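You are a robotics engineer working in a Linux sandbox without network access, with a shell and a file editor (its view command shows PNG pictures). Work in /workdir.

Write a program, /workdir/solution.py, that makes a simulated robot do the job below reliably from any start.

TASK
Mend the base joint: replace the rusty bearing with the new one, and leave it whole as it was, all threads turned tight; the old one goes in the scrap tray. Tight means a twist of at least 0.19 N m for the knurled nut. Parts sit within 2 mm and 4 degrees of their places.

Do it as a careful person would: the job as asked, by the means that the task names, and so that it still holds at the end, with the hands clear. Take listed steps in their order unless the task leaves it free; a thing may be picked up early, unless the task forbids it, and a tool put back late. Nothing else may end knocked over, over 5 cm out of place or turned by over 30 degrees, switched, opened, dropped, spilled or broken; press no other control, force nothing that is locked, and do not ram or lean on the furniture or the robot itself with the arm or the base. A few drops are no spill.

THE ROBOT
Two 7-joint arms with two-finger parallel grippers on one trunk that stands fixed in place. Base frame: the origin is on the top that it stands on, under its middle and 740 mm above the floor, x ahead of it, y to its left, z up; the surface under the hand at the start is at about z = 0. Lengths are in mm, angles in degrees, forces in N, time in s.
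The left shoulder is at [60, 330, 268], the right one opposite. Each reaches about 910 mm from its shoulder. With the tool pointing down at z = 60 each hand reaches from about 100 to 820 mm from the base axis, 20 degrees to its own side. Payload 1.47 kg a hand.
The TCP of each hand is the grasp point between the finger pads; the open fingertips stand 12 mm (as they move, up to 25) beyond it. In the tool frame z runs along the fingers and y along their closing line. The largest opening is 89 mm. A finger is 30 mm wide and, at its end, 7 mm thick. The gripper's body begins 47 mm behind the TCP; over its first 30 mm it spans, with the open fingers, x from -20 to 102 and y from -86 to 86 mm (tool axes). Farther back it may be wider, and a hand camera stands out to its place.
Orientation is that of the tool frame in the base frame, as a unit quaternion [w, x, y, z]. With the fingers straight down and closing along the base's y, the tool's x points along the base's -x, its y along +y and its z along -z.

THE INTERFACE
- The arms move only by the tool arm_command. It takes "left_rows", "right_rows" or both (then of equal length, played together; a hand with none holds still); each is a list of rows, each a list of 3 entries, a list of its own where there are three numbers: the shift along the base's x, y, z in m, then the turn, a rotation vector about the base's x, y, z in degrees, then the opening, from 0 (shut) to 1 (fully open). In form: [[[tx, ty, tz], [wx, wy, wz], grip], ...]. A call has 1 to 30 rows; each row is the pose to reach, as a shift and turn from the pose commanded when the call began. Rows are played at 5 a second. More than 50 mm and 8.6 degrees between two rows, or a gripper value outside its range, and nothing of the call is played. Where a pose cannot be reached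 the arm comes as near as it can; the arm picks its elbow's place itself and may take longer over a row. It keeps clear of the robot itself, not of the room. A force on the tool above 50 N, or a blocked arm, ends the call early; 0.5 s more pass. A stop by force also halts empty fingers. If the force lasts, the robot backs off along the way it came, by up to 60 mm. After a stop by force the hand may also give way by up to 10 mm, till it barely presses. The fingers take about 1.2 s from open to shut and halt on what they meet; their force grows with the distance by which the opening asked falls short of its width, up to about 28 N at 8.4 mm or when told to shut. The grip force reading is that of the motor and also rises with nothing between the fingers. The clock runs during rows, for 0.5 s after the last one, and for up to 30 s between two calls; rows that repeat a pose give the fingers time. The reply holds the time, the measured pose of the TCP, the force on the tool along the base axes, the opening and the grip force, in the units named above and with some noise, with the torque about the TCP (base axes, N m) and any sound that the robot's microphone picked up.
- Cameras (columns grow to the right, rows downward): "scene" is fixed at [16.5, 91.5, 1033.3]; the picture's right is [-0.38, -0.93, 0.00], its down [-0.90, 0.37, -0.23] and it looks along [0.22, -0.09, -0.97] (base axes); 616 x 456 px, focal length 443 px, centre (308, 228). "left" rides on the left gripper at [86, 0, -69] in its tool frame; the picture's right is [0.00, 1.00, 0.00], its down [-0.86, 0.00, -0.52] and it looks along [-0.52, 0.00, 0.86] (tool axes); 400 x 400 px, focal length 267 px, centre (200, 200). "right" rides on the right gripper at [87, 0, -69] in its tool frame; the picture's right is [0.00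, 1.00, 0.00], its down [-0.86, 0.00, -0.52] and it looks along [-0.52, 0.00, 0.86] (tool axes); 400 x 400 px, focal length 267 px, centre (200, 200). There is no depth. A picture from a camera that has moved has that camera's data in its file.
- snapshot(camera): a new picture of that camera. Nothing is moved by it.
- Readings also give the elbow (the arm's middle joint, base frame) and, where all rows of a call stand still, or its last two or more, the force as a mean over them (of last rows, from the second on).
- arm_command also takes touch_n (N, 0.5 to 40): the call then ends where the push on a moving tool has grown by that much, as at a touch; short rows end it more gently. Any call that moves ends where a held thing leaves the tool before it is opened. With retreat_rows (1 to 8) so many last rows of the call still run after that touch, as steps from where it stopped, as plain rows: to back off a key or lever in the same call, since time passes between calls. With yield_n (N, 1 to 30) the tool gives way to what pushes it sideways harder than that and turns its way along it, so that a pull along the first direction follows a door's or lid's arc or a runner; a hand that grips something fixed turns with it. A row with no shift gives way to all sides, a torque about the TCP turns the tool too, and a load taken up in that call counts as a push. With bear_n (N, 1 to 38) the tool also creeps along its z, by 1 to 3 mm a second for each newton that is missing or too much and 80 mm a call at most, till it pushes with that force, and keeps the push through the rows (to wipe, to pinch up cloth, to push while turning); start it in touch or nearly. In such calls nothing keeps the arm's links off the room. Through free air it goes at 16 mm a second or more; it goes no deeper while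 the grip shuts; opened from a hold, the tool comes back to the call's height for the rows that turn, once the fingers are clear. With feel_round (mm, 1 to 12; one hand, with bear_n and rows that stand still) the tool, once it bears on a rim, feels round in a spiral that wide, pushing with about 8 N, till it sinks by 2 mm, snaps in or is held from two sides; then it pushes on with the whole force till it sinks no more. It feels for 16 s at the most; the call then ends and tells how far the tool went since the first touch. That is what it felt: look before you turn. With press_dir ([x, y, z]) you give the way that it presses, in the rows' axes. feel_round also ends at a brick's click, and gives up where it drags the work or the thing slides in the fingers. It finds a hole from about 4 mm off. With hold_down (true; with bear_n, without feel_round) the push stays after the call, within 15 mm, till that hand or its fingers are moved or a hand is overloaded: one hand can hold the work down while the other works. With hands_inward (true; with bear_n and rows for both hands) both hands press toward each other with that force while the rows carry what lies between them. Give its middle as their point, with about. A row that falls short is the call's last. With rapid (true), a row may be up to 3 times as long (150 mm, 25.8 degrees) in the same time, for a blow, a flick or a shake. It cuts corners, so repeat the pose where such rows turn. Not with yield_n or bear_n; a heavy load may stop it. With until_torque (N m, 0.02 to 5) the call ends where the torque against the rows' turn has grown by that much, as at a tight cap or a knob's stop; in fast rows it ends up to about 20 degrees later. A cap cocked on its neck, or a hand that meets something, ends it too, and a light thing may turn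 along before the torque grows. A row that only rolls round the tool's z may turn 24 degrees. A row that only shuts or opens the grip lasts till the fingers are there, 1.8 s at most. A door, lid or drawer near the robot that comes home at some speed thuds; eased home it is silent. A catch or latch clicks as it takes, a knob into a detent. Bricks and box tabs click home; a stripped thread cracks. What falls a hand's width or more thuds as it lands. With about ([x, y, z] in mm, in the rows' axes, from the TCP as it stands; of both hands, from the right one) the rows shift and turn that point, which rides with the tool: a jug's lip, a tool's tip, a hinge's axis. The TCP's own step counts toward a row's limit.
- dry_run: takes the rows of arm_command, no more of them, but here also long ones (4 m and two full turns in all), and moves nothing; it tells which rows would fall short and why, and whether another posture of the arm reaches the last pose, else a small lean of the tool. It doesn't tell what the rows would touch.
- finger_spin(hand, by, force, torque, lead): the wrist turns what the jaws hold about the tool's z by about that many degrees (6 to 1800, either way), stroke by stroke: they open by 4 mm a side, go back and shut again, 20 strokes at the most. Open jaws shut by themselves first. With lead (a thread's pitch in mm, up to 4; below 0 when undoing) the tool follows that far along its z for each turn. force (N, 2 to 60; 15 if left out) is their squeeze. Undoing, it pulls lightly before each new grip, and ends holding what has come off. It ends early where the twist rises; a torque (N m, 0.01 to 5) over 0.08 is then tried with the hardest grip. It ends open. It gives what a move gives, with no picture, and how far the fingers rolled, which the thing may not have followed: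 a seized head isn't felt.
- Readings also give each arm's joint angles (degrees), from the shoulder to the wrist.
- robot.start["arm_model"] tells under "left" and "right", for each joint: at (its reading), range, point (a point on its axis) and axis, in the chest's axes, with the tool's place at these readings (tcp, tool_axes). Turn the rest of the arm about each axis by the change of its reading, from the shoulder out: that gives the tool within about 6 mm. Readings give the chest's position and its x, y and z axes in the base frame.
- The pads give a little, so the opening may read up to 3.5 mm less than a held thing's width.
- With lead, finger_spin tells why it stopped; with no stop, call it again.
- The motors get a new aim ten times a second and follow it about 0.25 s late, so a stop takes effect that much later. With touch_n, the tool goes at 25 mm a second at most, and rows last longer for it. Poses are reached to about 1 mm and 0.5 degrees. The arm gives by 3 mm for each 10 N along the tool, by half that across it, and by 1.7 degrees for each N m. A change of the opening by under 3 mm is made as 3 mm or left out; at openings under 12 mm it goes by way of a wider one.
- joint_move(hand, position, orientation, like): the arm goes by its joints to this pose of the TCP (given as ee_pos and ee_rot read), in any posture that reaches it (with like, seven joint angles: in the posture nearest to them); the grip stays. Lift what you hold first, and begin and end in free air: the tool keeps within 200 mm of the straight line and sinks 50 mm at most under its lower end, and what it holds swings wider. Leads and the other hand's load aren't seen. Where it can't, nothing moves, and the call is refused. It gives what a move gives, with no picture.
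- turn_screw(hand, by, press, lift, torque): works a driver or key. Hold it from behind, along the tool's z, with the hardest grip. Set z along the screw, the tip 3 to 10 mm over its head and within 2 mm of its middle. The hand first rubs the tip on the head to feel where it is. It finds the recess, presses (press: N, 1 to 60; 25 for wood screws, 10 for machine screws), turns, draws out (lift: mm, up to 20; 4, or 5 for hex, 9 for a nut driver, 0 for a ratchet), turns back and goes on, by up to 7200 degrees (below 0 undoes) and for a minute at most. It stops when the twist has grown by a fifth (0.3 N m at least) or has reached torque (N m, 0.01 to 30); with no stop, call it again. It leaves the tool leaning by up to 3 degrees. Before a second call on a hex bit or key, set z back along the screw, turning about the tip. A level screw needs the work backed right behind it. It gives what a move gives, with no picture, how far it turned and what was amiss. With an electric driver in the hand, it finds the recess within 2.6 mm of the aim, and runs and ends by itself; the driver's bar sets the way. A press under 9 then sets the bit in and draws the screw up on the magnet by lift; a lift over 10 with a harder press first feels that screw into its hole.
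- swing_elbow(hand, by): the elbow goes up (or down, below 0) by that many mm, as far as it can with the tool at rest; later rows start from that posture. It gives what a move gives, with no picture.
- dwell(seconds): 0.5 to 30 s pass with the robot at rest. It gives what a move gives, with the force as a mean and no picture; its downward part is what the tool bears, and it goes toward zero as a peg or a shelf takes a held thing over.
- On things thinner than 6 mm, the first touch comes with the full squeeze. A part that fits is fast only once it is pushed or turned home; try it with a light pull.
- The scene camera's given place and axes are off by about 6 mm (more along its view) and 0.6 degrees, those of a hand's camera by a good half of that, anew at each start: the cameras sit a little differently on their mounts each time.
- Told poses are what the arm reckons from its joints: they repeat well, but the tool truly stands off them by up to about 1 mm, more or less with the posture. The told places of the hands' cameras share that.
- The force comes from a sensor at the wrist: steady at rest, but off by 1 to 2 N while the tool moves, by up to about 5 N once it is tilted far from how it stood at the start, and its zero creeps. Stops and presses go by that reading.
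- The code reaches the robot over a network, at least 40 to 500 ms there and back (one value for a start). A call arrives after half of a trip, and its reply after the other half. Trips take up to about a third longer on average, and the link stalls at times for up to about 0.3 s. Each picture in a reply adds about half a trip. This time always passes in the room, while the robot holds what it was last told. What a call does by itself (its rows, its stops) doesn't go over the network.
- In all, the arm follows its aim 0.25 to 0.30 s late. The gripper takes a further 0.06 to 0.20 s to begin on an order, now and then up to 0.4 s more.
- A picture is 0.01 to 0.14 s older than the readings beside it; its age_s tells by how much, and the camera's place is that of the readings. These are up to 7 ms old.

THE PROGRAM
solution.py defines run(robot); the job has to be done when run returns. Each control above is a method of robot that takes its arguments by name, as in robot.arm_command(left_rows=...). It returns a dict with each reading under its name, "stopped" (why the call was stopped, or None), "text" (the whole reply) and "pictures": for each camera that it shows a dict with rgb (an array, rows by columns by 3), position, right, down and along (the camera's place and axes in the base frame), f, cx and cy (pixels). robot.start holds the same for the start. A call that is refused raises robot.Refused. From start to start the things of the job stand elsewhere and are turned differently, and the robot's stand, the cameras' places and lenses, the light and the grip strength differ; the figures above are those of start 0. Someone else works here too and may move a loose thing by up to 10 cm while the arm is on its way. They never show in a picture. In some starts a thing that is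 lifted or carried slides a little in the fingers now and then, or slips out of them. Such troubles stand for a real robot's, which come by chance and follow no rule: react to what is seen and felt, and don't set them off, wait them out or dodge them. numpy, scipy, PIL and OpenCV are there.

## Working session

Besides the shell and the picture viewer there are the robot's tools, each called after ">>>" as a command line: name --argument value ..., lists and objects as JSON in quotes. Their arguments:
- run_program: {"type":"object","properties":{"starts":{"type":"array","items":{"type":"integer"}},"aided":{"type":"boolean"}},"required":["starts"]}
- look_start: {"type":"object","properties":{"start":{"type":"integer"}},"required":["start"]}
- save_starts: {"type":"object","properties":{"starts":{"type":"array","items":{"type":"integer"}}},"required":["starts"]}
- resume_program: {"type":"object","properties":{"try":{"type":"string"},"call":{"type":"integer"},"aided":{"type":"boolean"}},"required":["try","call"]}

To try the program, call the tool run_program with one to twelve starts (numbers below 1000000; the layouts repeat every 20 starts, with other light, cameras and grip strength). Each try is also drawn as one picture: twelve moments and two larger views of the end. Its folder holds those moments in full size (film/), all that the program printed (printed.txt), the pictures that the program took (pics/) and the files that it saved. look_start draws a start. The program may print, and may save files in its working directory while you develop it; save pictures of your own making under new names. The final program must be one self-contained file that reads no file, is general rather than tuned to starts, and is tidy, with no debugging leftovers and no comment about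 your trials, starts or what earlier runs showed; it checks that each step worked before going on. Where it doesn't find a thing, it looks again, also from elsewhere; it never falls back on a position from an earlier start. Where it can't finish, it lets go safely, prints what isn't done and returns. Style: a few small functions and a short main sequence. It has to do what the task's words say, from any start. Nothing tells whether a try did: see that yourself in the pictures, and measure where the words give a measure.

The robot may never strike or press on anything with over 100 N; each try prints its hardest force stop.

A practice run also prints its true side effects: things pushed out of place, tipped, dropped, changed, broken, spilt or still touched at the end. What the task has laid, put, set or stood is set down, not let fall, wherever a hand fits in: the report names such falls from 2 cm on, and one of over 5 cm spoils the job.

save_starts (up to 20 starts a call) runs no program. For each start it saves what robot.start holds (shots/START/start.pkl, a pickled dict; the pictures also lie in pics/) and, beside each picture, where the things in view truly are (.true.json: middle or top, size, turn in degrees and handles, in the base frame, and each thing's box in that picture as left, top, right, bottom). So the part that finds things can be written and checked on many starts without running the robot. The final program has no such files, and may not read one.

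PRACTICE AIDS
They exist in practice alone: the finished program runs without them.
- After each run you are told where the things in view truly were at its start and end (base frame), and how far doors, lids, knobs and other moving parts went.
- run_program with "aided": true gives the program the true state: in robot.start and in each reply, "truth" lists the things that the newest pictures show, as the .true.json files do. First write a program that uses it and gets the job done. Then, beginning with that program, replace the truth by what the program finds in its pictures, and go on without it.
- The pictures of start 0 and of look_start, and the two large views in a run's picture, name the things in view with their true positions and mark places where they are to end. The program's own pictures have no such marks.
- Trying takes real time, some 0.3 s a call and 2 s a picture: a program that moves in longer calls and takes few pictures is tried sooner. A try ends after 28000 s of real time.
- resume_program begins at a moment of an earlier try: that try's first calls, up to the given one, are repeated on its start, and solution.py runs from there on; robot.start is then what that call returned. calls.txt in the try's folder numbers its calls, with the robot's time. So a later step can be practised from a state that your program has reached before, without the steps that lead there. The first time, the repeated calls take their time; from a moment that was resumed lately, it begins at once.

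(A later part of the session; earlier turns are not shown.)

>>> run_program --starts '[5,7,8,10,11,12,13,14,15,16,17,18]' --aided true

```text
start 5: the program ran to its end; ended at 504 s after 362 calls; force stops 0; side effects: none; picture: runs/016_start5/film.png
truly, at the start (base frame, mm): new bearing middle [191.0, 129.0, 7.0], turned -148.0 degrees; turntable plate middle [360.0, 30.0, 103.0], turned -90.0 degrees; knurled nut middle [360.0, 30.0, 117.0], turned -90.0 degrees; dust cap middle [360.0, 30.0, 132.0], turned -90.0 degrees; joint scrap top [388.0, -162.0, 4.0], turned -95.0 degrees; scrap tray middle [388.0, -162.0, 11.0], turned -95.0 degrees; base joint leaflet middle [656.0, -47.0, 133.0], turned -90.0 degrees
truly, at the end (base frame, mm): turntable plate middle [360.0, 30.0, 103.0], turned -92.0 degrees; knurled nut middle [360.0, 30.0, 117.0], turned -76.0 degrees; dust cap middle [356.0, 20.0, 134.0], turned -92.0 degrees; rusty bearing middle [388.0, -163.0, 11.0], turned -91.0 degrees; joint scrap top [388.0, -162.0, 4.0], turned -95.0 degrees

start 7: the program ran to its end; ended at 465 s after 351 calls; force stops 0; side effects: none; picture: runs/016_start7/film.png
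truly, at the start (base frame, mm): new bearing middle [283.0, 228.0, 7.0], turned -124.0 degrees; toothed pulley middle [310.0, -20.0, 88.0], turned -90.0 degrees; turntable plate middle [310.0, -20.0, 103.0], turned -90.0 degrees; knurled nut middle [310.0, -20.0, 117.0], turned -90.0 degrees; dust cap middle [310.0, -20.0, 132.0], turned -90.0 degrees; rusty bearing middle [310.0, -20.0, 59.0], turned -90.0 degrees; joint scrap top [277.0, -267.0, 4.0], turned -115.0 degrees; base joint leaflet middle [596.0, -88.0, 133.0], turned -91.0 degrees; scrap tray middle [277.0, -267.0, 11.0], turned -115.0 degrees
truly, at the end (base frame, mm): new bearing middle [310.0, -20.0, 59.0], turned -117.0 degrees; toothed pulley middle [310.0, -20.0, 88.0], turned -90.0 degrees; turntable plate middle [310.0, -20.0, 103.0], turned -90.0 degrees; knurled nut middle [310.0, -20.0, 117.0], turned 16.0 degrees; dust cap middle [310.0, -20.0, 132.0], turned -85.0 degrees; rusty bearing middle [277.0, -266.0, 11.0], turned -95.0 degrees; joint scrap top [277.0, -267.0, 4.0], turned -115.0 degrees

start 8: the program ran to its end; ended at 452 s after 351 calls; force stops 0; side effects: none; picture: runs/016_start8/film.png
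truly, at the start (base frame, mm): new bearing middle [408.0, 21.0, 7.0], turned 37.0 degrees; toothed pulley middle [347.0, 120.0, 88.0], turned -135.0 degrees; turntable plate middle [347.0, 120.0, 103.0], turned -135.0 degrees; knurled nut middle [347.0, 120.0, 117.0], turned -135.0 degrees; dust cap middle [347.0, 120.0, 132.0], turned -135.0 degrees; rusty bearing middle [347.0, 120.0, 59.0], turned -135.0 degrees; joint scrap top [194.0, -28.0, 4.0], turned -160.0 degrees; base joint leaflet middle [604.0, -1.0, 133.0], turned -139.0 degrees; scrap tray middle [194.0, -28.0, 11.0], turned -160.0 degrees
truly, at the end (base frame, mm): new bearing middle [347.0, 120.0, 59.0], turned 23.0 degrees; toothed pulley middle [347.0, 120.0, 88.0], turned -135.0 degrees; turntable plate middle [347.0, 120.0, 103.0], turned -135.0 degrees; knurled nut middle [347.0, 120.0, 117.0], turned -153.0 degrees; dust cap middle [347.0, 120.0, 132.0], turned -137.0 degrees; rusty bearing middle [193.0, -28.0, 11.0], turned -139.0 degrees; joint scrap top [194.0, -29.0, 4.0], turned -160.0 degrees

start 10: the program ran to its end; ended at 516 s after 367 calls; force stops 0; side effects: none; picture: runs/016_start10/film.png
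truly, at the start (base frame, mm): toothed pulley middle [160.0, 30.0, 88.0], turned -90.0 degrees; turntable plate middle [160.0, 30.0, 103.0], turned -90.0 degrees; knurled nut middle [160.0, 30.0, 117.0], turned -90.0 degrees; dust cap middle [160.0, 30.0, 132.0], turned -90.0 degrees; joint scrap top [277.0, -244.0, 4.0], turned -88.0 degrees; base joint leaflet middle [459.0, -26.0, 133.0], turned -92.0 degrees; scrap tray middle [277.0, -244.0, 11.0], turned -88.0 degrees
truly, at the end (base frame, mm): toothed pulley middle [160.0, 30.0, 88.0], turned -90.0 degrees; turntable plate middle [160.0, 29.0, 103.0], turned -89.0 degrees; knurled nut middle [160.0, 30.0, 117.0], turned 91.0 degrees; dust cap middle [160.0, 30.0, 132.0], turned -89.0 degrees; rusty bearing middle [277.0, -245.0, 11.0], turned -148.0 degrees; joint scrap top [277.0, -244.0, 4.0], turned -88.0 degrees

start 11: the program ran to its end; ended at 471 s after 347 calls; force stops 0; side effects: none; picture: runs/016_start11/film.png
truly, at the start (base frame, mm): new bearing middle [350.0, 187.0, 7.0], turned 57.0 degrees; turntable plate middle [260.0, 30.0, 103.0], turned -90.0 degrees; knurled nut middle [260.0, 30.0, 117.0], turned -90.0 degrees; dust cap middle [260.0, 30.0, 132.0], turned -90.0 degrees; joint scrap top [220.0, -196.0, 4.0], turned -97.0 degrees; base joint leaflet middle [537.0, -94.0, 133.0], turned -82.0 degrees; scrap tray middle [220.0, -196.0, 11.0], turned -97.0 degrees
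truly, at the end (base frame, mm): turntable plate middle [259.0, 31.0, 103.0], turned -90.0 degrees; knurled nut middle [260.0, 30.0, 117.0], turned -26.0 degrees; dust cap middle [260.0, 30.0, 132.0], turned -91.0 degrees; rusty bearing middle [221.0, -197.0, 11.0], turned -87.0 degrees; joint scrap top [220.0, -196.0, 4.0], turned -97.0 degrees

start 12: the program ran to its end; ended at 473 s after 353 calls; force stops 0; side effects: none; picture: runs/016_start12/film.png
truly, at the start (base frame, mm): new bearing middle [234.0, 76.0, 7.0], turned 20.0 degrees; toothed pulley middle [360.0, 130.0, 88.0], turned -90.0 degrees; turntable plate middle [360.0, 130.0, 103.0], turned -90.0 degrees; knurled nut middle [360.0, 130.0, 117.0], turned -90.0 degrees; dust cap middle [360.0, 130.0, 132.0], turned -90.0 degrees; joint scrap top [338.0, -141.0, 4.0], turned -64.0 degrees; scrap tray middle [338.0, -141.0, 11.0], turned -64.0 degrees
truly, at the end (base frame, mm): turntable plate middle [360.0, 130.0, 103.0], turned -90.0 degrees; knurled nut middle [360.0, 130.0, 117.0], turned -95.0 degrees; dust cap middle [360.0, 130.0, 132.0], turned -86.0 degrees; rusty bearing middle [338.0, -142.0, 11.0], turned -86.0 degrees; joint scrap top [338.0, -142.0, 4.0], turned -64.0 degrees; blue stepper driver middle [315.0, -863.0, 14.0], turned -90.0 degrees

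start 13: the program ran to its end; ended at 636 s after 389 calls; force stops 0; side effects: none; picture: runs/016_start13/film.png
truly, at the start (base frame, mm): new bearing middle [595.0, 348.0, 7.0], turned 86.0 degrees; toothed pulley middle [347.0, 191.0, 88.0], turned -135.0 degrees; turntable plate middle [347.0, 191.0, 103.0], turned -135.0 degrees; knurled nut middle [347.0, 191.0, 117.0], turned -135.0 degrees; dust cap middle [347.0, 191.0, 132.0], turned -135.0 degrees; joint scrap top [194.0, 69.0, 4.0], turned -141.0 degrees; base joint leaflet middle [588.0, 76.0, 133.0], turned -131.0 degrees; scrap tray middle [194.0, 69.0, 11.0], turned -141.0 degrees
truly, at the end (base frame, mm): toothed pulley middle [346.0, 191.0, 88.0], turned 46.0 degrees; turntable plate middle [346.0, 191.0, 103.0], turned 47.0 degrees; knurled nut middle [346.0, 191.0, 116.0], turned 17.0 degrees; dust cap middle [347.0, 191.0, 132.0], turned -134.0 degrees; rusty bearing middle [194.0, 69.0, 11.0], turned -131.0 degrees; joint scrap top [195.0, 68.0, 4.0], turned -141.0 degrees

start 14: the program ran to its end; ended at 410 s after 300 calls; force stops 2, the hardest at 60 N; side effects: none; picture: runs/016_start14/film.png
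truly, at the start (base frame, mm): new bearing middle [226.0, 190.0, 7.0], turned 23.0 degrees; toothed pulley middle [360.0, 30.0, 88.0], turned -90.0 degrees; turntable plate middle [360.0, 30.0, 103.0], turned -90.0 degrees; knurled nut middle [360.0, 30.0, 117.0], turned -90.0 degrees; dust cap middle [360.0, 30.0, 132.0], turned -90.0 degrees; joint scrap top [521.0, -224.0, 4.0], turned -102.0 degrees; base joint leaflet middle [573.0, 89.0, 133.0], turned -79.0 degrees; scrap tray middle [521.0, -224.0, 11.0], turned -102.0 degrees
truly, at the end (base frame, mm): turntable plate middle [360.0, 30.0, 103.0], turned -90.0 degrees; knurled nut middle [153.0, 75.0, 18.0], turned 130.0 degrees; dust cap middle [209.0, -10.0, 8.0], turned -81.0 degrees; rusty bearing middle [521.0, -223.0, 11.0], turned 163.0 degrees; joint scrap top [522.0, -223.0, 4.0], turned -102.0 degrees; base joint leaflet middle [573.0, 89.0, 133.0], turned -79.0 degrees

start 15: the program ran to its end; ended at 523 s after 342 calls; force stops 0; side effects: none; picture: runs/016_start15/film.png
truly, at the start (base frame, mm): new bearing middle [545.0, 346.0, 7.0], turned -128.0 degrees; turntable plate middle [382.0, 155.0, 103.0], turned -135.0 degrees; knurled nut middle [382.0, 155.0, 117.0], turned -135.0 degrees; dust cap middle [382.0, 155.0, 132.0], turned -135.0 degrees; joint scrap top [261.0, -23.0, 4.0], turned -160.0 degrees; base joint leaflet middle [491.0, -104.0, 133.0], turned -133.0 degrees; scrap tray middle [261.0, -23.0, 11.0], turned -160.0 degrees
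truly, at the end (base frame, mm): turntable plate middle [382.0, 156.0, 103.0], turned -135.0 degrees; knurled nut middle [382.0, 155.0, 117.0], turned -19.0 degrees; dust cap middle [387.0, 158.0, 134.0], turned -126.0 degrees; rusty bearing middle [261.0, -22.0, 11.0], turned -106.0 degrees; joint scrap top [261.0, -23.0, 4.0], turned -160.0 degrees; base joint leaflet middle [491.0, -104.0, 133.0], turned -133.0 degrees

start 16: the program ran to its end; ended at 341 s after 212 calls; force stops 0; side effects: none; picture: runs/016_start16/film.png
truly, at the start (base frame, mm): new bearing middle [153.0, 235.0, 7.0], turned -2.0 degrees; turntable plate middle [260.0, 30.0, 103.0], turned -90.0 degrees; knurled nut middle [260.0, 30.0, 117.0], turned -90.0 degrees; dust cap middle [260.0, 30.0, 132.0], turned -90.0 degrees; joint scrap top [239.0, -234.0, 4.0], turned -102.0 degrees; base joint leaflet middle [538.0, 19.0, 133.0], turned -96.0 degrees; scrap tray middle [239.0, -234.0, 11.0], turned -102.0 degrees
truly, at the end (base frame, mm): new bearing middle [153.0, 235.0, 7.0], turned -2.0 degrees; brass spacer middle [316.0, 324.0, 5.0], turned -97.0 degrees; toothed pulley middle [354.0, 231.0, 12.0], turned -172.0 degrees; turntable plate middle [141.0, -125.0, 8.0], turned -98.0 degrees; knurled nut middle [275.0, 200.0, 6.0], turned 133.0 degrees; dust cap middle [271.0, -130.0, 8.0], turned -89.0 degrees; rusty bearing middle [240.0, -233.0, 11.0], turned -86.0 degrees; joint scrap top [239.0, -235.0, 4.0], turned -102.0 degrees; base joint leaflet middle [538.0, 19.0, 133.0], turned -96.0 degrees; scrap tray middle [239.0, -235.0, 11.0], turned -102.0 degrees

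start 17: the program ran to its end; ended at 533 s after 335 calls; force stops 0; side effects: none; picture: runs/016_start17/film.png
truly, at the start (base frame, mm): new bearing middle [380.0, 383.0, 7.0], turned -30.0 degrees; toothed pulley middle [347.0, 191.0, 88.0], turned -135.0 degrees; turntable plate middle [347.0, 191.0, 103.0], turned -135.0 degrees; knurled nut middle [347.0, 191.0, 117.0], turned -135.0 degrees; dust cap middle [347.0, 191.0, 132.0], turned -135.0 degrees; joint scrap top [178.0, 8.0, 4.0], turned -149.0 degrees; base joint leaflet middle [583.0, 77.0, 133.0], turned -143.0 degrees; scrap tray middle [178.0, 8.0, 11.0], turned -149.0 degrees
truly, at the end (base frame, mm): turntable plate middle [347.0, 191.0, 103.0], turned -135.0 degrees; knurled nut middle [347.0, 191.0, 117.0], turned -6.0 degrees; dust cap middle [347.0, 191.0, 132.0], turned -132.0 degrees; rusty bearing middle [177.0, 7.0, 11.0], turned -134.0 degrees; joint scrap top [178.0, 6.0, 4.0], turned -149.0 degrees

start 18: the program ran to its end; ended at 360 s after 266 calls; force stops 0; side effects: none; picture: runs/016_start18/film.png
truly, at the start (base frame, mm): toothed pulley middle [210.0, 80.0, 88.0], turned -90.0 degrees; turntable plate middle [210.0, 80.0, 103.0], turned -90.0 degrees; knurled nut middle [210.0, 80.0, 117.0], turned -90.0 degrees; dust cap middle [210.0, 80.0, 132.0], turned -90.0 degrees; rusty bearing middle [210.0, 80.0, 59.0], turned -90.0 degrees; joint scrap top [270.0, -214.0, 4.0], turned -81.0 degrees; base joint leaflet middle [456.0, 144.0, 133.0], turned -80.0 degrees; scrap tray middle [270.0, -214.0, 11.0], turned -81.0 degrees
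truly, at the end (base frame, mm): new bearing middle [210.0, 80.0, 59.0], turned 126.0 degrees; brass spacer middle [210.0, 80.0, 71.0], turned -90.0 degrees; toothed pulley middle [195.0, 418.0, 12.0], turned -47.0 degrees; turntable plate middle [141.0, -125.0, 8.0], turned -91.0 degrees; knurled nut middle [285.0, -84.0, 6.0], turned 145.0 degrees; dust cap middle [210.0, -80.0, 8.0], turned -90.0 degrees; rusty bearing middle [270.0, -213.0, 11.0], turned -90.0 degrees; joint scrap top [271.0, -215.0, 4.0], turned -81.0 degrees; base joint leaflet middle [456.0, 144.0, 133.0], turned -80.0 degrees
```

```bash
cd /workdir; grep -E 'LOST|LANDED|MOVED|MISSED|TILTED|FAILED|reach|stopped in|felt' runs/016*/out.txt | grep -v 'torque grew' | sed "s/'size': \[[^]]*\], //; s/; the commanded.*//; s/approached as far as the arm can//" | cut -c10-220; grep -c dry runs/016*/out.txt
```

```text
start10/out.txt:  ! 283.8 right hand out of reach, : row 3 (row 3: the arm would meet the other arm; short by 7.0 mm and 5.0 degrees)
start11/out.txt:  ! 341.9 stopped in row 3 (left hand): it sank and bears again, or is held from two sides
start11/out.txt:  felt [258.   27.2 144.5] [290.0, -100.0]
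start11/out.txt:stopped in row 3 (left hand): it sank and bears again, or is held from two sides
start12/out.txt:MOVED new bearing 38.47076812334269 {'name': 'new bearing', 'centre': [216.0, 110.0, 7.0], 'yaw': 21.0, 'tilt': 0, 'foot_top_z': [0.0, 14.0]}
start12/out.txt:MOVED new bearing 21.470910553583888 {'name': 'new bearing', 'centre': [200.0, 140.0, 7.0], 'yaw': 17.0, 'tilt': 0, 'foot_top_z': [0.0, 14.0]}
start13/out.txt:  ! 388.0 stopped in row 4 (left hand): the held thing left the tool
start13/out.txt:MISSED knurled nut [468.4 310.6 184.1] 0.0 {'name': 'knurled nut', 'centre': [475.0, 440.0, 6.0], 'yaw': 104.0, 'tilt': 180, 'foot_top_z': [0.0, 13.0]}
start14/out.txt:  ! 163.8 stopped in row 5 (left hand): the held thing left the tool
start14/out.txt:LOST turntable plate
start14/out.txt:  LANDED {'name': 'turntable plate', 'centre': [360.0, 30.0, 103.0], 'yaw': -90.0, 'tilt': 0, 'foot_top_z': [95.0, 110.0]}
start14/out.txt:  ! 172.3 stopped in row 3 (left hand): the force on the tool passed its limit at 60 N (the readings are from after the stop)
start14/out.txt:  ! 380.4 stopped in row 1 (left hand): the force on the tool passed its limit at 50 N (the readings are from after the stop)
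start14/out.txt:  ! 403.9 stopped in row 4 (left hand): the held thing left the tool
start14/out.txt:LOST knurled nut
start14/out.txt:  LANDED {'name': 'knurled nut', 'centre': [154.0, 74.0, 18.0], 'yaw': 130.0, 'tilt': 90, 'foot_top_z': [-4.0, 40.0]}
start14/out.txt:TILTED {'name': 'knurled nut', 'centre': [153.0, 75.0, 18.0], 'yaw': 130.0, 'tilt': 90, 'foot_top_z': [-5.0, 41.0]}
start14/out.txt:FAILED tilted
start16/out.txt:  dry -70.0 right hand would fall short: row 3, 4 (row 3: the arm would meet the other arm; short by 41.0 mm and 31.0 degrees; no clear posture reaches 
start16/out.txt:  dry 110.0 right hand would fall short: row 3, 4 (row 3: the arm would meet the other arm; short by 39.0 mm and 2.0 degrees; no clear posture reaches t
start16/out.txt:  dry 20.0 right hand would fall short: row 3, 4 (row 3: the arm would meet the other arm; short by 64.0 mm and 22.0 degrees; no clear posture reaches 
start16/out.txt:  dry -60.0 right hand would fall short: row 3, 4 (row 3: the arm would meet the other arm; short by 43.0 mm and 30.0 degrees; no clear posture reaches 
start16/out.txt:  dry 120.0 right hand would fall short: row 3, 4 (row 3: the arm would meet the other arm; short by 21.0 mm and 2.0 degrees; no clear posture reaches t
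start16/out.txt:  dry -40.0 right hand would fall short: row 3, 4 (row 3: the arm would meet the other arm; short by 47.0 mm and 28.0 degrees; no clear posture reaches 
start16/out.txt:  dry -50.0 right hand would fall short: row 3, 4 (row 3: the arm would meet the other arm; short by 45.0 mm and 29.0 degrees; no clear posture reaches 
start16/out.txt:  dry 30.0 right hand would fall short: row 3, 4 (row 3: the arm would meet the other arm; short by 69.0 mm and 21.0 degrees; no clear posture reaches 
start16/out.txt:  dry 40.0 right hand would fall short: row 3, 4 (row 3: the arm would meet the other arm; short by 72.0 mm and 19.0 degrees; no clear posture reaches 
start16/out.txt:  dry 50.0 right hand would fall short: row 3, 4 (row 3: the arm would meet the other arm; short by 75.0 mm and 16.0 degrees; no clear posture reaches 
start16/out.txt:  dry 60.0 right hand would fall short: row 3, 4 (row 3: the arm would meet the other arm; short by 75.0 mm and 13.0 degrees; no clear posture reaches 
start16/out.txt:  dry 70.0 right hand would fall short: row 3, 4 (row 3: the arm would meet the other arm; short by 75.0 mm and 10.0 degrees; no clear posture reaches 
start16/out.txt:  dry 80.0 right hand would fall short: row 3, 4 (row 3: the arm would meet the other arm; short by 71.0 mm and 6.0 degrees; no clear posture reaches t
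start16/out.txt:  dry 130.0 right hand would fall short: row 3, 4 (row 3: the arm would meet the other arm; short by 21.0 mm and 3.0 degrees; no clear posture reaches t
start16/out.txt:  dry -20.0 right hand would fall short: row 3, 4 (row 3: the arm would meet the other arm; short by 43.0 mm and 22.0 degrees; no clear posture reaches 
start16/out.txt:  dry -10.0 right hand would fall short: row 3, 4 (row 3: the arm would meet the other arm; short by 38.0 mm and 18.0 degrees; no clear posture reaches 
start16/out.txt:  dry -30.0 right hand would fall short: row 3, 4 (row 3: the arm would meet the other arm; short by 46.0 mm and 26.0 degrees; no clear posture reaches 
start16/out.txt:FAILED no yaw
start18/out.txt:MOVED toothed pulley 52.773099207835045 {'name': 'toothed pulley', 'centre': [238.0, 426.0, 12.0], 'yaw': -47.0, 'tilt': 0, 'foot_top_z': [0.0, 24.0]}
start18/out.txt:  dry -20.0 right hand would fall short: row 2, 3, 4 (row 2: the arm would meet the other arm; short by 85.0 mm and 2.0 degrees; no clear posture reache
start18/out.txt:  dry -30.0 right hand would fall short: row 2, 3, 4 (row 2: the arm would meet the other arm; short by 83.0 mm and 3.0 degrees; no clear posture reache
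start18/out.txt:  dry -40.0 right hand would fall short: row 2, 3, 4 (row 2: the arm would meet the other arm; short by 77.0 mm and 5.0 degrees; no clear posture reache
start18/out.txt:  dry -50.0 right hand would fall short: row 2, 3, 4 (row 2: the arm would meet the other arm; short by 61.0 mm and 4.0 degrees; no clear posture reache
start18/out.txt:  dry -60.0 right hand would fall short: row 2, 3, 4 (row 2: the arm would meet the other arm; short by 41.0 mm and 4.0 degrees; no clear posture reache
start18/out.txt:  dry -70.0 right hand would fall short: row 3, 4 (row 3: the arm is stretched; short by 56.0 mm and 10.0 degrees; no clear posture reaches the last pos
start18/out.txt:  dry -80.0 right hand would fall short: row 3, 4 (row 3: the arm is stretched; short by 57.0 mm and 12.0 degrees; no clear posture reaches the last pos
start18/out.txt:  dry -10.0 right hand would fall short: row 2, 3, 4 (row 2: the arm would meet the other arm; short by 85.0 mm and 0.0 degrees; no clear posture reache
start18/out.txt:  dry -90.0 right hand would fall short: row 3, 4 (row 3: the arm is stretched; short by 57.0 mm and 13.0 degrees; no clear posture reaches the last pos
start18/out.txt:  dry 0.0 right hand would fall short: row 2, 3, 4 (row 2: the arm would meet the other arm; short by 85.0 mm and 2.0 degrees; no clear posture reache
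start18/out.txt:  dry 10.0 right hand would fall short: row 2, 3, 4 (row 2: the arm would meet the other arm; short by 85.0 mm and 3.0 degrees; no clear posture reache
start18/out.txt:  dry 80.0 right hand would fall short: row 2, 3, 4 (row 2: the arm would meet the other arm; short by 28.0 mm and 5.0 degrees; no clear posture reache
start18/out.txt:  dry -100.0 right hand would fall short: row 3, 4 (row 3: the arm is stretched; short by 57.0 mm and 15.0 degrees; no clear posture reaches the last pos
start18/out.txt:  dry 90.0 right hand would fall short: row 3, 4 (row 3: the arm would meet the other arm; short by 169.0 mm and 50.0 degrees; no clear posture reaches
start18/out.txt:  dry 70.0 right hand would fall short: row 2, 3, 4 (row 2: the arm would meet the other arm; short by 46.0 mm and 7.0 degrees; no clear posture reache
start18/out.txt:  dry -110.0 right hand would fall short: row 3, 4 (row 3: the arm is stretched; short by 57.0 mm and 16.0 degrees; no clear posture reaches the last pos
start18/out.txt:  dry 20.0 right hand would fall short: row 2, 3, 4 (row 2: the arm would meet the other arm; short by 84.0 mm and 4.0 degrees; no clear posture reache
start18/out.txt:  dry 100.0 right hand would fall short: row 3, 4 (row 3: the arm would meet the other arm; short by 157.0 mm and 51.0 degrees; no clear posture reaches
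start18/out.txt:  dry 30.0 right hand would fall short: row 2, 3, 4 (row 2: the arm would meet the other arm; short by 81.0 mm and 6.0 degrees; no clear posture reache
start18/out.txt:  dry 60.0 right hand would fall short: row 2, 3, 4 (row 2: the arm would meet the other arm; short by 58.0 mm and 8.0 degrees; no clear posture reache
start18/out.txt:  dry 40.0 right hand would fall short: row 2, 3, 4 (row 2: the arm would meet the other arm; short by 76.0 mm and 7.0 degrees; no clear posture reache
start18/out.txt:  dry -120.0 right hand would fall short: row 3, 4 (row 3: the arm is stretched; short by 58.0 mm and 19.0 degrees; no clear posture reaches the last pos
start18/out.txt:  dry 50.0 right hand would fall short: row 2, 3, 4 (row 2: the arm would meet the other arm; short by 68.0 mm and 7.0 degrees; no clear posture reache
start18/out.txt:  dry -130.0 right hand would fall short: row 3, 4 (row 3: the arm is stretched; short by 57.0 mm and 20.0 degrees; no clear posture reaches the last pos
start18/out.txt:  dry 110.0 right hand would fall short: row 2, 3, 4 (row 2: the arm would meet the other arm; short by 23.0 mm and 5.0 degrees; no clear posture reache
start18/out.txt:  dry 120.0 right hand would fall short: row 2, 3, 4 (row 2: the arm would meet the other arm; short by 40.0 mm and 9.0 degrees; no clear posture reache
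start18/out.txt:  dry 130.0 right hand would fall short: row 2, 3, 4 (row 2: the arm would meet the other arm; short by 48.0 mm and 13.0 degrees; no clear posture reach
start18/out.txt:FAILED no yaw
start5/out.txt:MISSED turntable plate [360.2 213.8  28.9] 0.0 {'name': 'turntable plate', 'centre': [435.0, 250.0, 8.0], 'yaw': -86.0, 'tilt': 0, 'foot_top_z': [0.0, 15.0]}
start5/out.txt:  ! 369.1 stopped in row 3 (left hand): it sank and bears again, or is held from two sides
start5/out.txt:  felt [360.   32.  144.4] f: [290.0, -50.0]
start5/out.txt:stopped in row 3 (left hand): it sank and bears again, or is held from two sides
runs/016_start10/out.txt:14
runs/016_start11/out.txt:0
runs/016_start12/out.txt:0
runs/016_start13/out.txt:0
runs/016_start14/out.txt:0
runs/016_start15/out.txt:0
runs/016_start16/out.txt:27
runs/016_start17/out.txt:0
runs/016_start18/out.txt:27
runs/016_start5/out.txt:0
runs/016_start7/out.txt:0
runs/016_start8/out.txt:0
```

```bash
cd /workdir && ls && ls runs | tail -40 && cat dev/aided.py
```

```text
dev
pics
runs
shots
solution.py
start0
002_start0
003_start0
004_start0
005_start0
006_start0
007_start0
008_start0
009_start0
010_start5
011_start5
012_start5
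013_start5
014_start0
014_start1
015_start0
015_start2
015_start3
015_start4
015_start6
015_start8
016_start10
016_start11
016_start12
016_start13
016_start14
016_start15
016_start16
016_start17
016_start18
016_start5
016_start7
016_start8
import pickle
from dataclasses import dataclass
import cv2
import numpy as np
from scipy.spatial.transform import Rotation
np.set_printoptions(precision=1, suppress=True)
LOG = []

@dataclass(frozen=True)
class Part:
    name: str
    radius: float
    height: float
    width: float
    ledge: float
    seat: float

CAP = Part("dust cap", 9.5, 15, 19, 0, 124)
NUT = Part("knurled nut", 18, 12.5, 35, 0, 110.5)
PLATE = Part("turntable plate", 50, 15.5, 50, 5, 95)
PULLEY = Part("toothed pulley", 43, 19, 48, 10, 76)
SPACER = Part("brass spacer", 14.5, 10, 29, 0, 66)
OLD = Part("rusty bearing", 23.5, 14, 47, 0, 52)
NEW = Part("new bearing", 23.5, 14, 47, 0, 52)
DOWN = Rotation.from_quat([0, 1, 0, 0])
FULL = 88.9

def tips(w): return np.sqrt(55**2 - (w / 2 - 9)**2) - 30
def unit(a): return np.array([np.cos(np.radians(a)), np.sin(np.radians(a))])
def bearing_of(v): return np.degrees(np.arctan2(v[1], v[0]))
def wrap(a, p=360): return (a + p / 2) % p - p / 2
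def hold(part): return part.ledge + 1.5 + tips(part.width)

class Arm:
    def __init__(self, robot, hand):
        self.robot, self.hand, self.reply = robot, hand, robot.start
        model = robot.start["arm_model"][hand]
        self.shoulder = np.add(robot.start["chest position"], model["point"][0])[:2]
        self.aim, self.opening, self.lean = self.pos, FULL, np.zeros(3)
        self.yaw = self.neutral(self.aim) + self.read("joint angles")[6] * np.sign(model["axis"][6][2])
        self.yaw += self.twist()[2]
    def read(self, key): return np.array(self.reply[f"{self.hand}_{key}"], float)
    @property
    def pos(self): return self.read("ee_pos")
    def twist(self):
        meant = Rotation.from_euler("z", self.yaw, degrees=True) * DOWN
        return (Rotation.from_quat(self.read("ee_rot"), scalar_first=True) * meant.inv()).as_rotvec(degrees=True)
    def neutral(self, xy): return bearing_of(xy[:2] - self.shoulder) + 180
    def reaches(self, xy): return 205 < np.linalg.norm(xy[:2] - self.shoulder) < 650
    def rows(self, points, yaws):
        return [[list((p - self.aim) / 1000), [0, 0, y - self.yaw], self.opening / FULL] for p, y in zip(points, yaws)]
    def go(self, xy=None, z=None, yaw=None, opening=None, step=40, roll=8, wait=0, **stops):
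        goal = np.r_[self.aim[:2] if xy is None else xy[:2], self.aim[2] if z is None else z]
        yaw = self.yaw if yaw is None else yaw
        if opening is not None: self.opening = min(opening, FULL)
        path = np.linspace(self.aim, goal, 100)
        out = path[:, :2] - self.shoulder; r = np.linalg.norm(out, axis=1)
        path[:, :2] = self.shoulder + out * np.maximum(1, min(r[0], r[-1], 250) / r)[:, None]
        length = np.r_[0, np.cumsum(np.linalg.norm(np.diff(path, axis=0), axis=1))]
        n = int(max(1, np.ceil(length[-1] / step), np.ceil(abs(yaw - self.yaw) / roll)))
        share = np.r_[np.arange(1, n + 1) / n, np.ones(wait)]
        points = np.array([np.interp(share * length[-1], length, c) for c in path.T]).T
        yaws = self.yaw + share * (yaw - self.yaw)
        for k in range(0, len(points), 30):
            ps, ys = points[k:k + 30], yaws[k:k + 30]
            self.reply = self.robot.arm_command(**{f"{self.hand}_rows": self.rows(ps, ys)}, **stops)
            start, self.aim, self.yaw = self.aim, ps[-1], ys[-1]
            text = self.reply["text"]
            for l in text.split("\n"):
                if l.startswith("heard") or "out of reach" in l or (l.startswith("stopped") and "as was asked" not in l): print("  !", self.reply["time"], l[:230])
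            if self.reply["stopped"] or "out of reach" in text:
                vertical = np.linalg.norm(self.aim[:2] - start[:2]) < 1
                self.aim = np.r_[self.aim[:2] if vertical else self.pos[:2], self.pos[2]]
                self.yaw += self.twist()[2]
                return False
        return True
    def snap(self, tag):
        r = self.robot.snapshot(camera=self.hand)
        self.reply = {**self.reply, **r}
        LOG.append(dict(tag=tag, hand=self.hand, pic=r["pictures"][self.hand], truth=r["truth"], pos=self.pos, rot=self.read("ee_rot"), yaw=self.yaw, opening=float(self.read("opening")), force=self.read("ft_force")))
        for t in r["truth"]: KNOWN[t["name"]] = t
        return {t["name"]: t for t in r["truth"]}

KNOWN = {}
GX, GY = np.meshgrid(np.arange(-100, 800, 5.), np.arange(-600, 700, 5.), indexing="ij")
def heights(joint, jyaw, skip=None):
    H = np.zeros(GX.shape)
    def box(c, size, yaw, h):
        u = unit(yaw); a = (GX - c[0]) * u[0] + (GY - c[1]) * u[1]; b = -(GX - c[0]) * u[1] + (GY - c[1]) * u[0]
        m = (abs(a) < size[0] / 2) & (abs(b) < size[1] / 2); H[m] = np.maximum(H[m], h)
    def disc(c, r, h):
        m = np.hypot(GX - c[0], GY - c[1]) < r; H[m] = np.maximum(H[m], h)
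    box(joint, (215, 130), jyaw, 40); disc(joint, 52, 140); disc((0, 0), 80, 500); disc((60, 330), 75, 500); disc((60, -330), 75, 500)
    for n, t in KNOWN.items():
        if "centre" not in t or n == skip: continue
        if n in ("base joint leaflet", "scrap tray", "grease carton"): box(t["centre"], t["size"], t["yaw"], t["size"][2])
        elif t["foot_top_z"][0] < 45: disc(t["centre"], t["size"][0] / 2, t["foot_top_z"][1])
    return H
def room(H, z): return cv2.distanceTransform((H <= z).astype(np.uint8), cv2.DIST_L2, 5) * 5
def at(D, p): return D[int(round((p[0] + 100) / 5)), int(round((p[1] + 600) / 5))]

class Job:
    def __init__(self, robot):
        self.robot = robot
        self.arms = [Arm(robot, h) for h in ("left", "right")]
        for t in robot.start["truth"]: KNOWN[t["name"]] = t
        LOG.append(dict(tag="start", hand="scene", pic=robot.start["pictures"]["scene"], truth=robot.start["truth"]))
        t = KNOWN["turntable plate"]; self.joint = np.array(t["centre"][:2]); self.jyaw = t["yaw"]
        self.main = min(self.arms, key=lambda a: np.linalg.norm(a.shoulder - self.joint))
        self.busy = None; self.seen = set()
    def scene(self, tag):
        r = self.robot.snapshot(camera="scene"); LOG.append(dict(tag=tag, hand="scene", pic=r["pictures"]["scene"], truth=r["truth"]))
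        for t in r["truth"]: KNOWN[t["name"]] = t
    def rest(self, arm):
        back = unit(self.jyaw + 90); back *= np.sign(back @ self.joint)
        spots = [arm.shoulder + r * unit(a) for a in range(-75, 76, 5) for r in (260, 390)]
        spot = max((s for s in spots if (s - self.joint) @ back < 270), key=lambda s: np.linalg.norm(s - self.joint))
        if arm.aim[2] < 300: arm.go(z=300)
        arm.go(spot, 400, arm.neutral(spot) + np.clip(arm.yaw - arm.neutral(arm.aim), -90, 90), FULL)
    def use(self, arm):
        if self.busy is arm: return arm
        self.rest(self.arms[1 - self.arms.index(arm)]); self.busy = arm
        n = arm.neutral(self.joint)
        arm.go(self.joint, max(300, arm.aim[2]), n + np.clip(arm.yaw - arm.neutral(arm.aim), -120, 120), FULL)
        if arm not in self.seen:
            self.seen.add(arm); s = np.sign(arm.yaw - n) or 1
            for z, w in [(300, 120), (300, 40), (300, -40), (300, -120), (175, -120), (175, 0), (175, 120)]:
                arm.go(z=z, yaw=n + s * w); arm.snap("survey")
        return arm
    def pick_yaw(self, arm, xy, part, prefer, skip=True):
        H = heights(self.joint, self.jyaw, part.name); low, tall = room(H, 3), room(H, 65)
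        def score(y):
            cam, side = -unit(y), unit(y + 90)
            a = min(at(low, xy + s * side * (part.width / 2 + 14) + c * cam) for s in (-1, 1) for c in (-12, 12))
            b = min(at(tall, xy + p) for p in (side * 70, -side * 70, cam * 90))
            return min(a, 20) * 3 + min(b, 60) - abs(y - prefer) / 30
        for y in sorted(arm.neutral(xy) + np.arange(-130, 131, 10), key=score, reverse=True):
            ps = [np.r_[arm.aim[:2], max(185, arm.aim[2])], np.r_[(xy + arm.aim[:2]) / 2, 185], np.r_[xy, 185], np.r_[xy, 25]]
            r = self.robot.dry_run(**{arm.hand + "_rows": arm.rows(ps, [arm.yaw, (arm.yaw + y) / 2, y, y])})
            if "every row" in r["text"]: return y
            print("  dry", y - arm.neutral(xy), r["text"][:140])
        raise RuntimeError("no yaw")
    def spot(self, arm, part):
        H = heights(self.joint, self.jyaw); low, tall = room(H, 3), room(H, 65)
        d = np.hypot(GX - self.joint[0], GY - self.joint[1]); r = np.hypot(GX - arm.shoulder[0], GY - arm.shoulder[1])
        ok = (low > max(part.radius + 25, part.width / 2 + 45)) & (tall > 105) & (r > 250) & (r < 600) & (GX > 110)
        i = np.argmin(np.where(ok, d, 1e9)); assert ok.flat[i]
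        return np.array([GX.flat[i], GY.flat[i]])
    def inhand(self, arm, part, tag):
        t = arm.snap(tag + ":" + part.name).get(part.name)
        if t: print(f"  {tag} {part.name}: t {arm.reply['time']} rel {np.array(t['centre']) - arm.pos} foot {t['foot_top_z'][0] - arm.pos[2]:.1f} ({-hold(part):.1f}) tilt {t['tilt']} yaw {t['yaw']} open {arm.read('opening')} F {arm.read('ft_force')}")
        else: print("  ", tag, part.name, "not seen")
        return t
    def holds(self, arm, part): return abs(arm.read("opening") - part.width) < 4
    def over(self, arm, xy, yaw, z=185, opening=None):
        if arm.aim[2] < 180: arm.go(z=185)
        arm.go(xy, max(z, 185), yaw, opening, step=35)
    def take_off(self, arm, part):
        self.over(arm, self.joint, arm.neutral(self.joint), opening=part.width + 18)
        arm.snap("onspindle:" + part.name)
        z = max(84.5, part.seat + hold(part))
        arm.go(z=z + 12); arm.go(z=z, touch_n=6); arm.go(opening=0)
        self.inhand(arm, part, "gripped")
        arm.go(z=185, step=15); self.inhand(arm, part, "lifted")
    def put(self, arm, part, xy, floor=0):
        self.over(arm, xy, self.pick_yaw(arm, xy, part, arm.yaw))
        if not self.holds(arm, part): print("LOST", part.name); self.scene("lost"); arm.snap("lost"); return False
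        self.inhand(arm, part, "carried")
        arm.go(z=floor + hold(part) + 25); arm.go(z=floor + hold(part) - 3, touch_n=3)
        if not self.holds(arm, part): print("LOST", part.name); return False
        print("  put", part.name, arm.pos, "expected", floor + hold(part))
        arm.go(opening=part.width + 16); arm.go(z=120); arm.snap("put:" + part.name)
        return True
    def pick(self, part):
        for _ in range(4):
            xy = np.array(KNOWN[part.name]["centre"][:2])
            arm = self.use(self.busy if self.busy.reaches(xy) and part is NEW else self.main if self.main.reaches(xy) else self.arms[1 - self.arms.index(self.main)])
            self.over(arm, xy, self.pick_yaw(arm, xy, part, arm.neutral(self.joint)), opening=part.width + 20)
            for z in (185, 80):
                arm.go(xy, z); t = arm.snap(f"look{z}:" + part.name).get(part.name)
                if not t: break
                moved = np.linalg.norm(np.array(t["centre"][:2]) - xy)
                if moved > 3: print("MOVED", part.name, moved, t)
                xy = np.array(t["centre"][:2])
                if moved > 15: t = None; break
            if not t: self.scene("search"); continue
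            if t["tilt"] > 10 and not (t["tilt"] > 170 and part in (OLD, NEW, SPACER, NUT)): print("TILTED", t); raise RuntimeError("tilted")
            z = t["foot_top_z"][0] + hold(part)
            arm.go(xy, z + 22); arm.go(z=z, touch_n=5); arm.go(opening=0)
            if self.holds(arm, part):
                self.inhand(arm, part, "gripped"); arm.go(z=185)
                if self.holds(arm, part): return arm
            print("MISSED", part.name, arm.pos, arm.read("opening"), arm.snap("missed").get(part.name)); arm.go(opening=part.width + 20); arm.go(z=185); arm.snap("missed"); self.scene("search")
        raise RuntimeError("no pick")
    def bring(self, part):
        for _ in range(4):
            arm = self.pick(part); t = self.inhand(arm, part, "lifted")
            yaw = arm.neutral(self.joint)
            if part in (PLATE, PULLEY): yaw += wrap(arm.yaw + (KNOWN[PULLEY.name]["yaw"] if part is PLATE else self.jyaw) - t["yaw"] - yaw, 180)
            self.over(arm, self.joint, yaw)
            if not self.holds(arm, part): print("LOST", part.name); self.scene("lost"); arm.snap("lost"); print("  LANDED", KNOWN[part.name]); continue
            t = self.inhand(arm, part, "carried")
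            off = np.array(t["centre"][:2]) - self.joint
            if np.linalg.norm(off) > 1.5: arm.go(arm.aim[:2] - off)
            return arm
        raise RuntimeError("no bring")
    def fit(self, part):
        arm = self.bring(part)
        z = max(84.5, part.seat + hold(part))
        arm.go(z=135 + hold(part))
        for k in range(5):
            ok = arm.go(z=z - 5 * (part is not NEW), touch_n=8)
            print("  fit", part.name, arm.pos, "expected %.1f" % z, arm.read("ft_force"), arm.pos - arm.aim)
            if arm.pos[2] < z + 2 or not self.holds(arm, part): break
            arm.go(arm.pos[:2])
        self.inhand(arm, part, "fitted")
        arm.go(opening=part.width + 16); arm.go(z=185); t = arm.snap("onspindle:" + part.name).get(part.name); print("  ->", t and (t["centre"], t["yaw"], t["tilt"]))
    def unscrew(self, arm):
        n = arm.neutral(self.joint); self.over(arm, self.joint, n - 120, opening=50); arm.snap("onspindle:" + NUT.name)
        z = NUT.seat + hold(NUT) + .5; arm.go(z=z)
        for k in range(14):
            arm.go(opening=0); z += 1
            arm.go(z=z + .7, yaw=n + 120, roll=20)
            if k > 6 and arm.go(z=z + 7, step=1.5, touch_n=7): break
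            arm.go(z=z); arm.go(opening=48); arm.go(yaw=n - 120, roll=24)
        print("  strokes", k + 1); arm.go(z=185, step=15, touch_n=10); self.inhand(arm, NUT, "lifted")
    def screw(self):
        arm = self.bring(NUT); n = arm.neutral(self.joint)
        arm.go(yaw=n + 120); arm.go(z=135 + hold(NUT)); 
        for k in range(4):
            arm.go(z=115 + hold(NUT), touch_n=6); print("  nut on at", arm.pos, arm.pos - arm.aim)
            if arm.pos[2] < 123 + hold(NUT): break
            if k == 1:
                arm.go(wait=2, bear_n=8, feel_round=4); print("  felt", arm.pos, arm.reply["text"][-300:]); arm.aim = arm.pos
        z = arm.aim[2]
        for k in range(14):
            z -= 1
            if not arm.go(z=z - 1, yaw=n - 120, roll=20 if k < 8 else 5, until_torque=.15): break
            arm.go(opening=48); arm.go(z=z, yaw=n + 120, roll=24); arm.go(opening=0)
        print("  snug", k, arm.pos, arm.read("torque"))
        arm.go(opening=48); arm.go(yaw=n + 60, roll=24); arm.go(opening=0)
        for k in range(30):
            arm.go(yaw=arm.yaw - 4); print("  T %.2f" % arm.read("torque")[2], end="")
            if arm.read("torque")[2] > .3: break
        arm.go(opening=50); arm.go(z=185); print("  ->", arm.snap("onspindle:" + NUT.name).get(NUT.name))
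    def all(self):
        main = self.use(self.main); self.scene("rest")
        for part in (CAP, NUT, PLATE, PULLEY, SPACER):
            xy = self.spot(main, part); print(part.name, "to", xy)
            self.unscrew(main) if part is NUT else self.take_off(main, part)
            while not self.put(main, part, xy):
                print("  LANDED", KNOWN[part.name])
                t = KNOWN[part.name]
                if t["foot_top_z"][0] < 1 and t["tilt"] < 5: break
                self.pick(part)
        tray = np.array(KNOWN["scrap tray"]["centre"][:2])
        arm = self.use(main if main.reaches(tray) else self.arms[1 - self.arms.index(main)])
        self.over(arm, tray, arm.neutral(tray)); arm.snap("tray")
        self.take_off(arm, OLD)
        while not self.put(arm, OLD, np.array(KNOWN["scrap tray"]["centre"][:2]), 4): arm = self.pick(OLD)
        for part in (NEW, SPACER, PULLEY, PLATE): print(part.name); self.fit(part)
        self.screw(); self.fit(CAP); arm = self.busy
        arm.go(opening=0); arm.go(z=170); arm.go(z=150, touch_n=18); print("  cap", arm.pos); arm.go(z=185); arm.go(opening=FULL); arm.snap("onspindle:" + CAP.name)
        self.rest(arm); self.scene("end")

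def run(robot):
    import sys
    sys.stdout = open("out.txt", "w", buffering=1)
    try: Job(robot).all()
    except RuntimeError as e: print("FAILED", e)
    finally: pickle.dump(LOG, open("log.pkl", "wb"))
```

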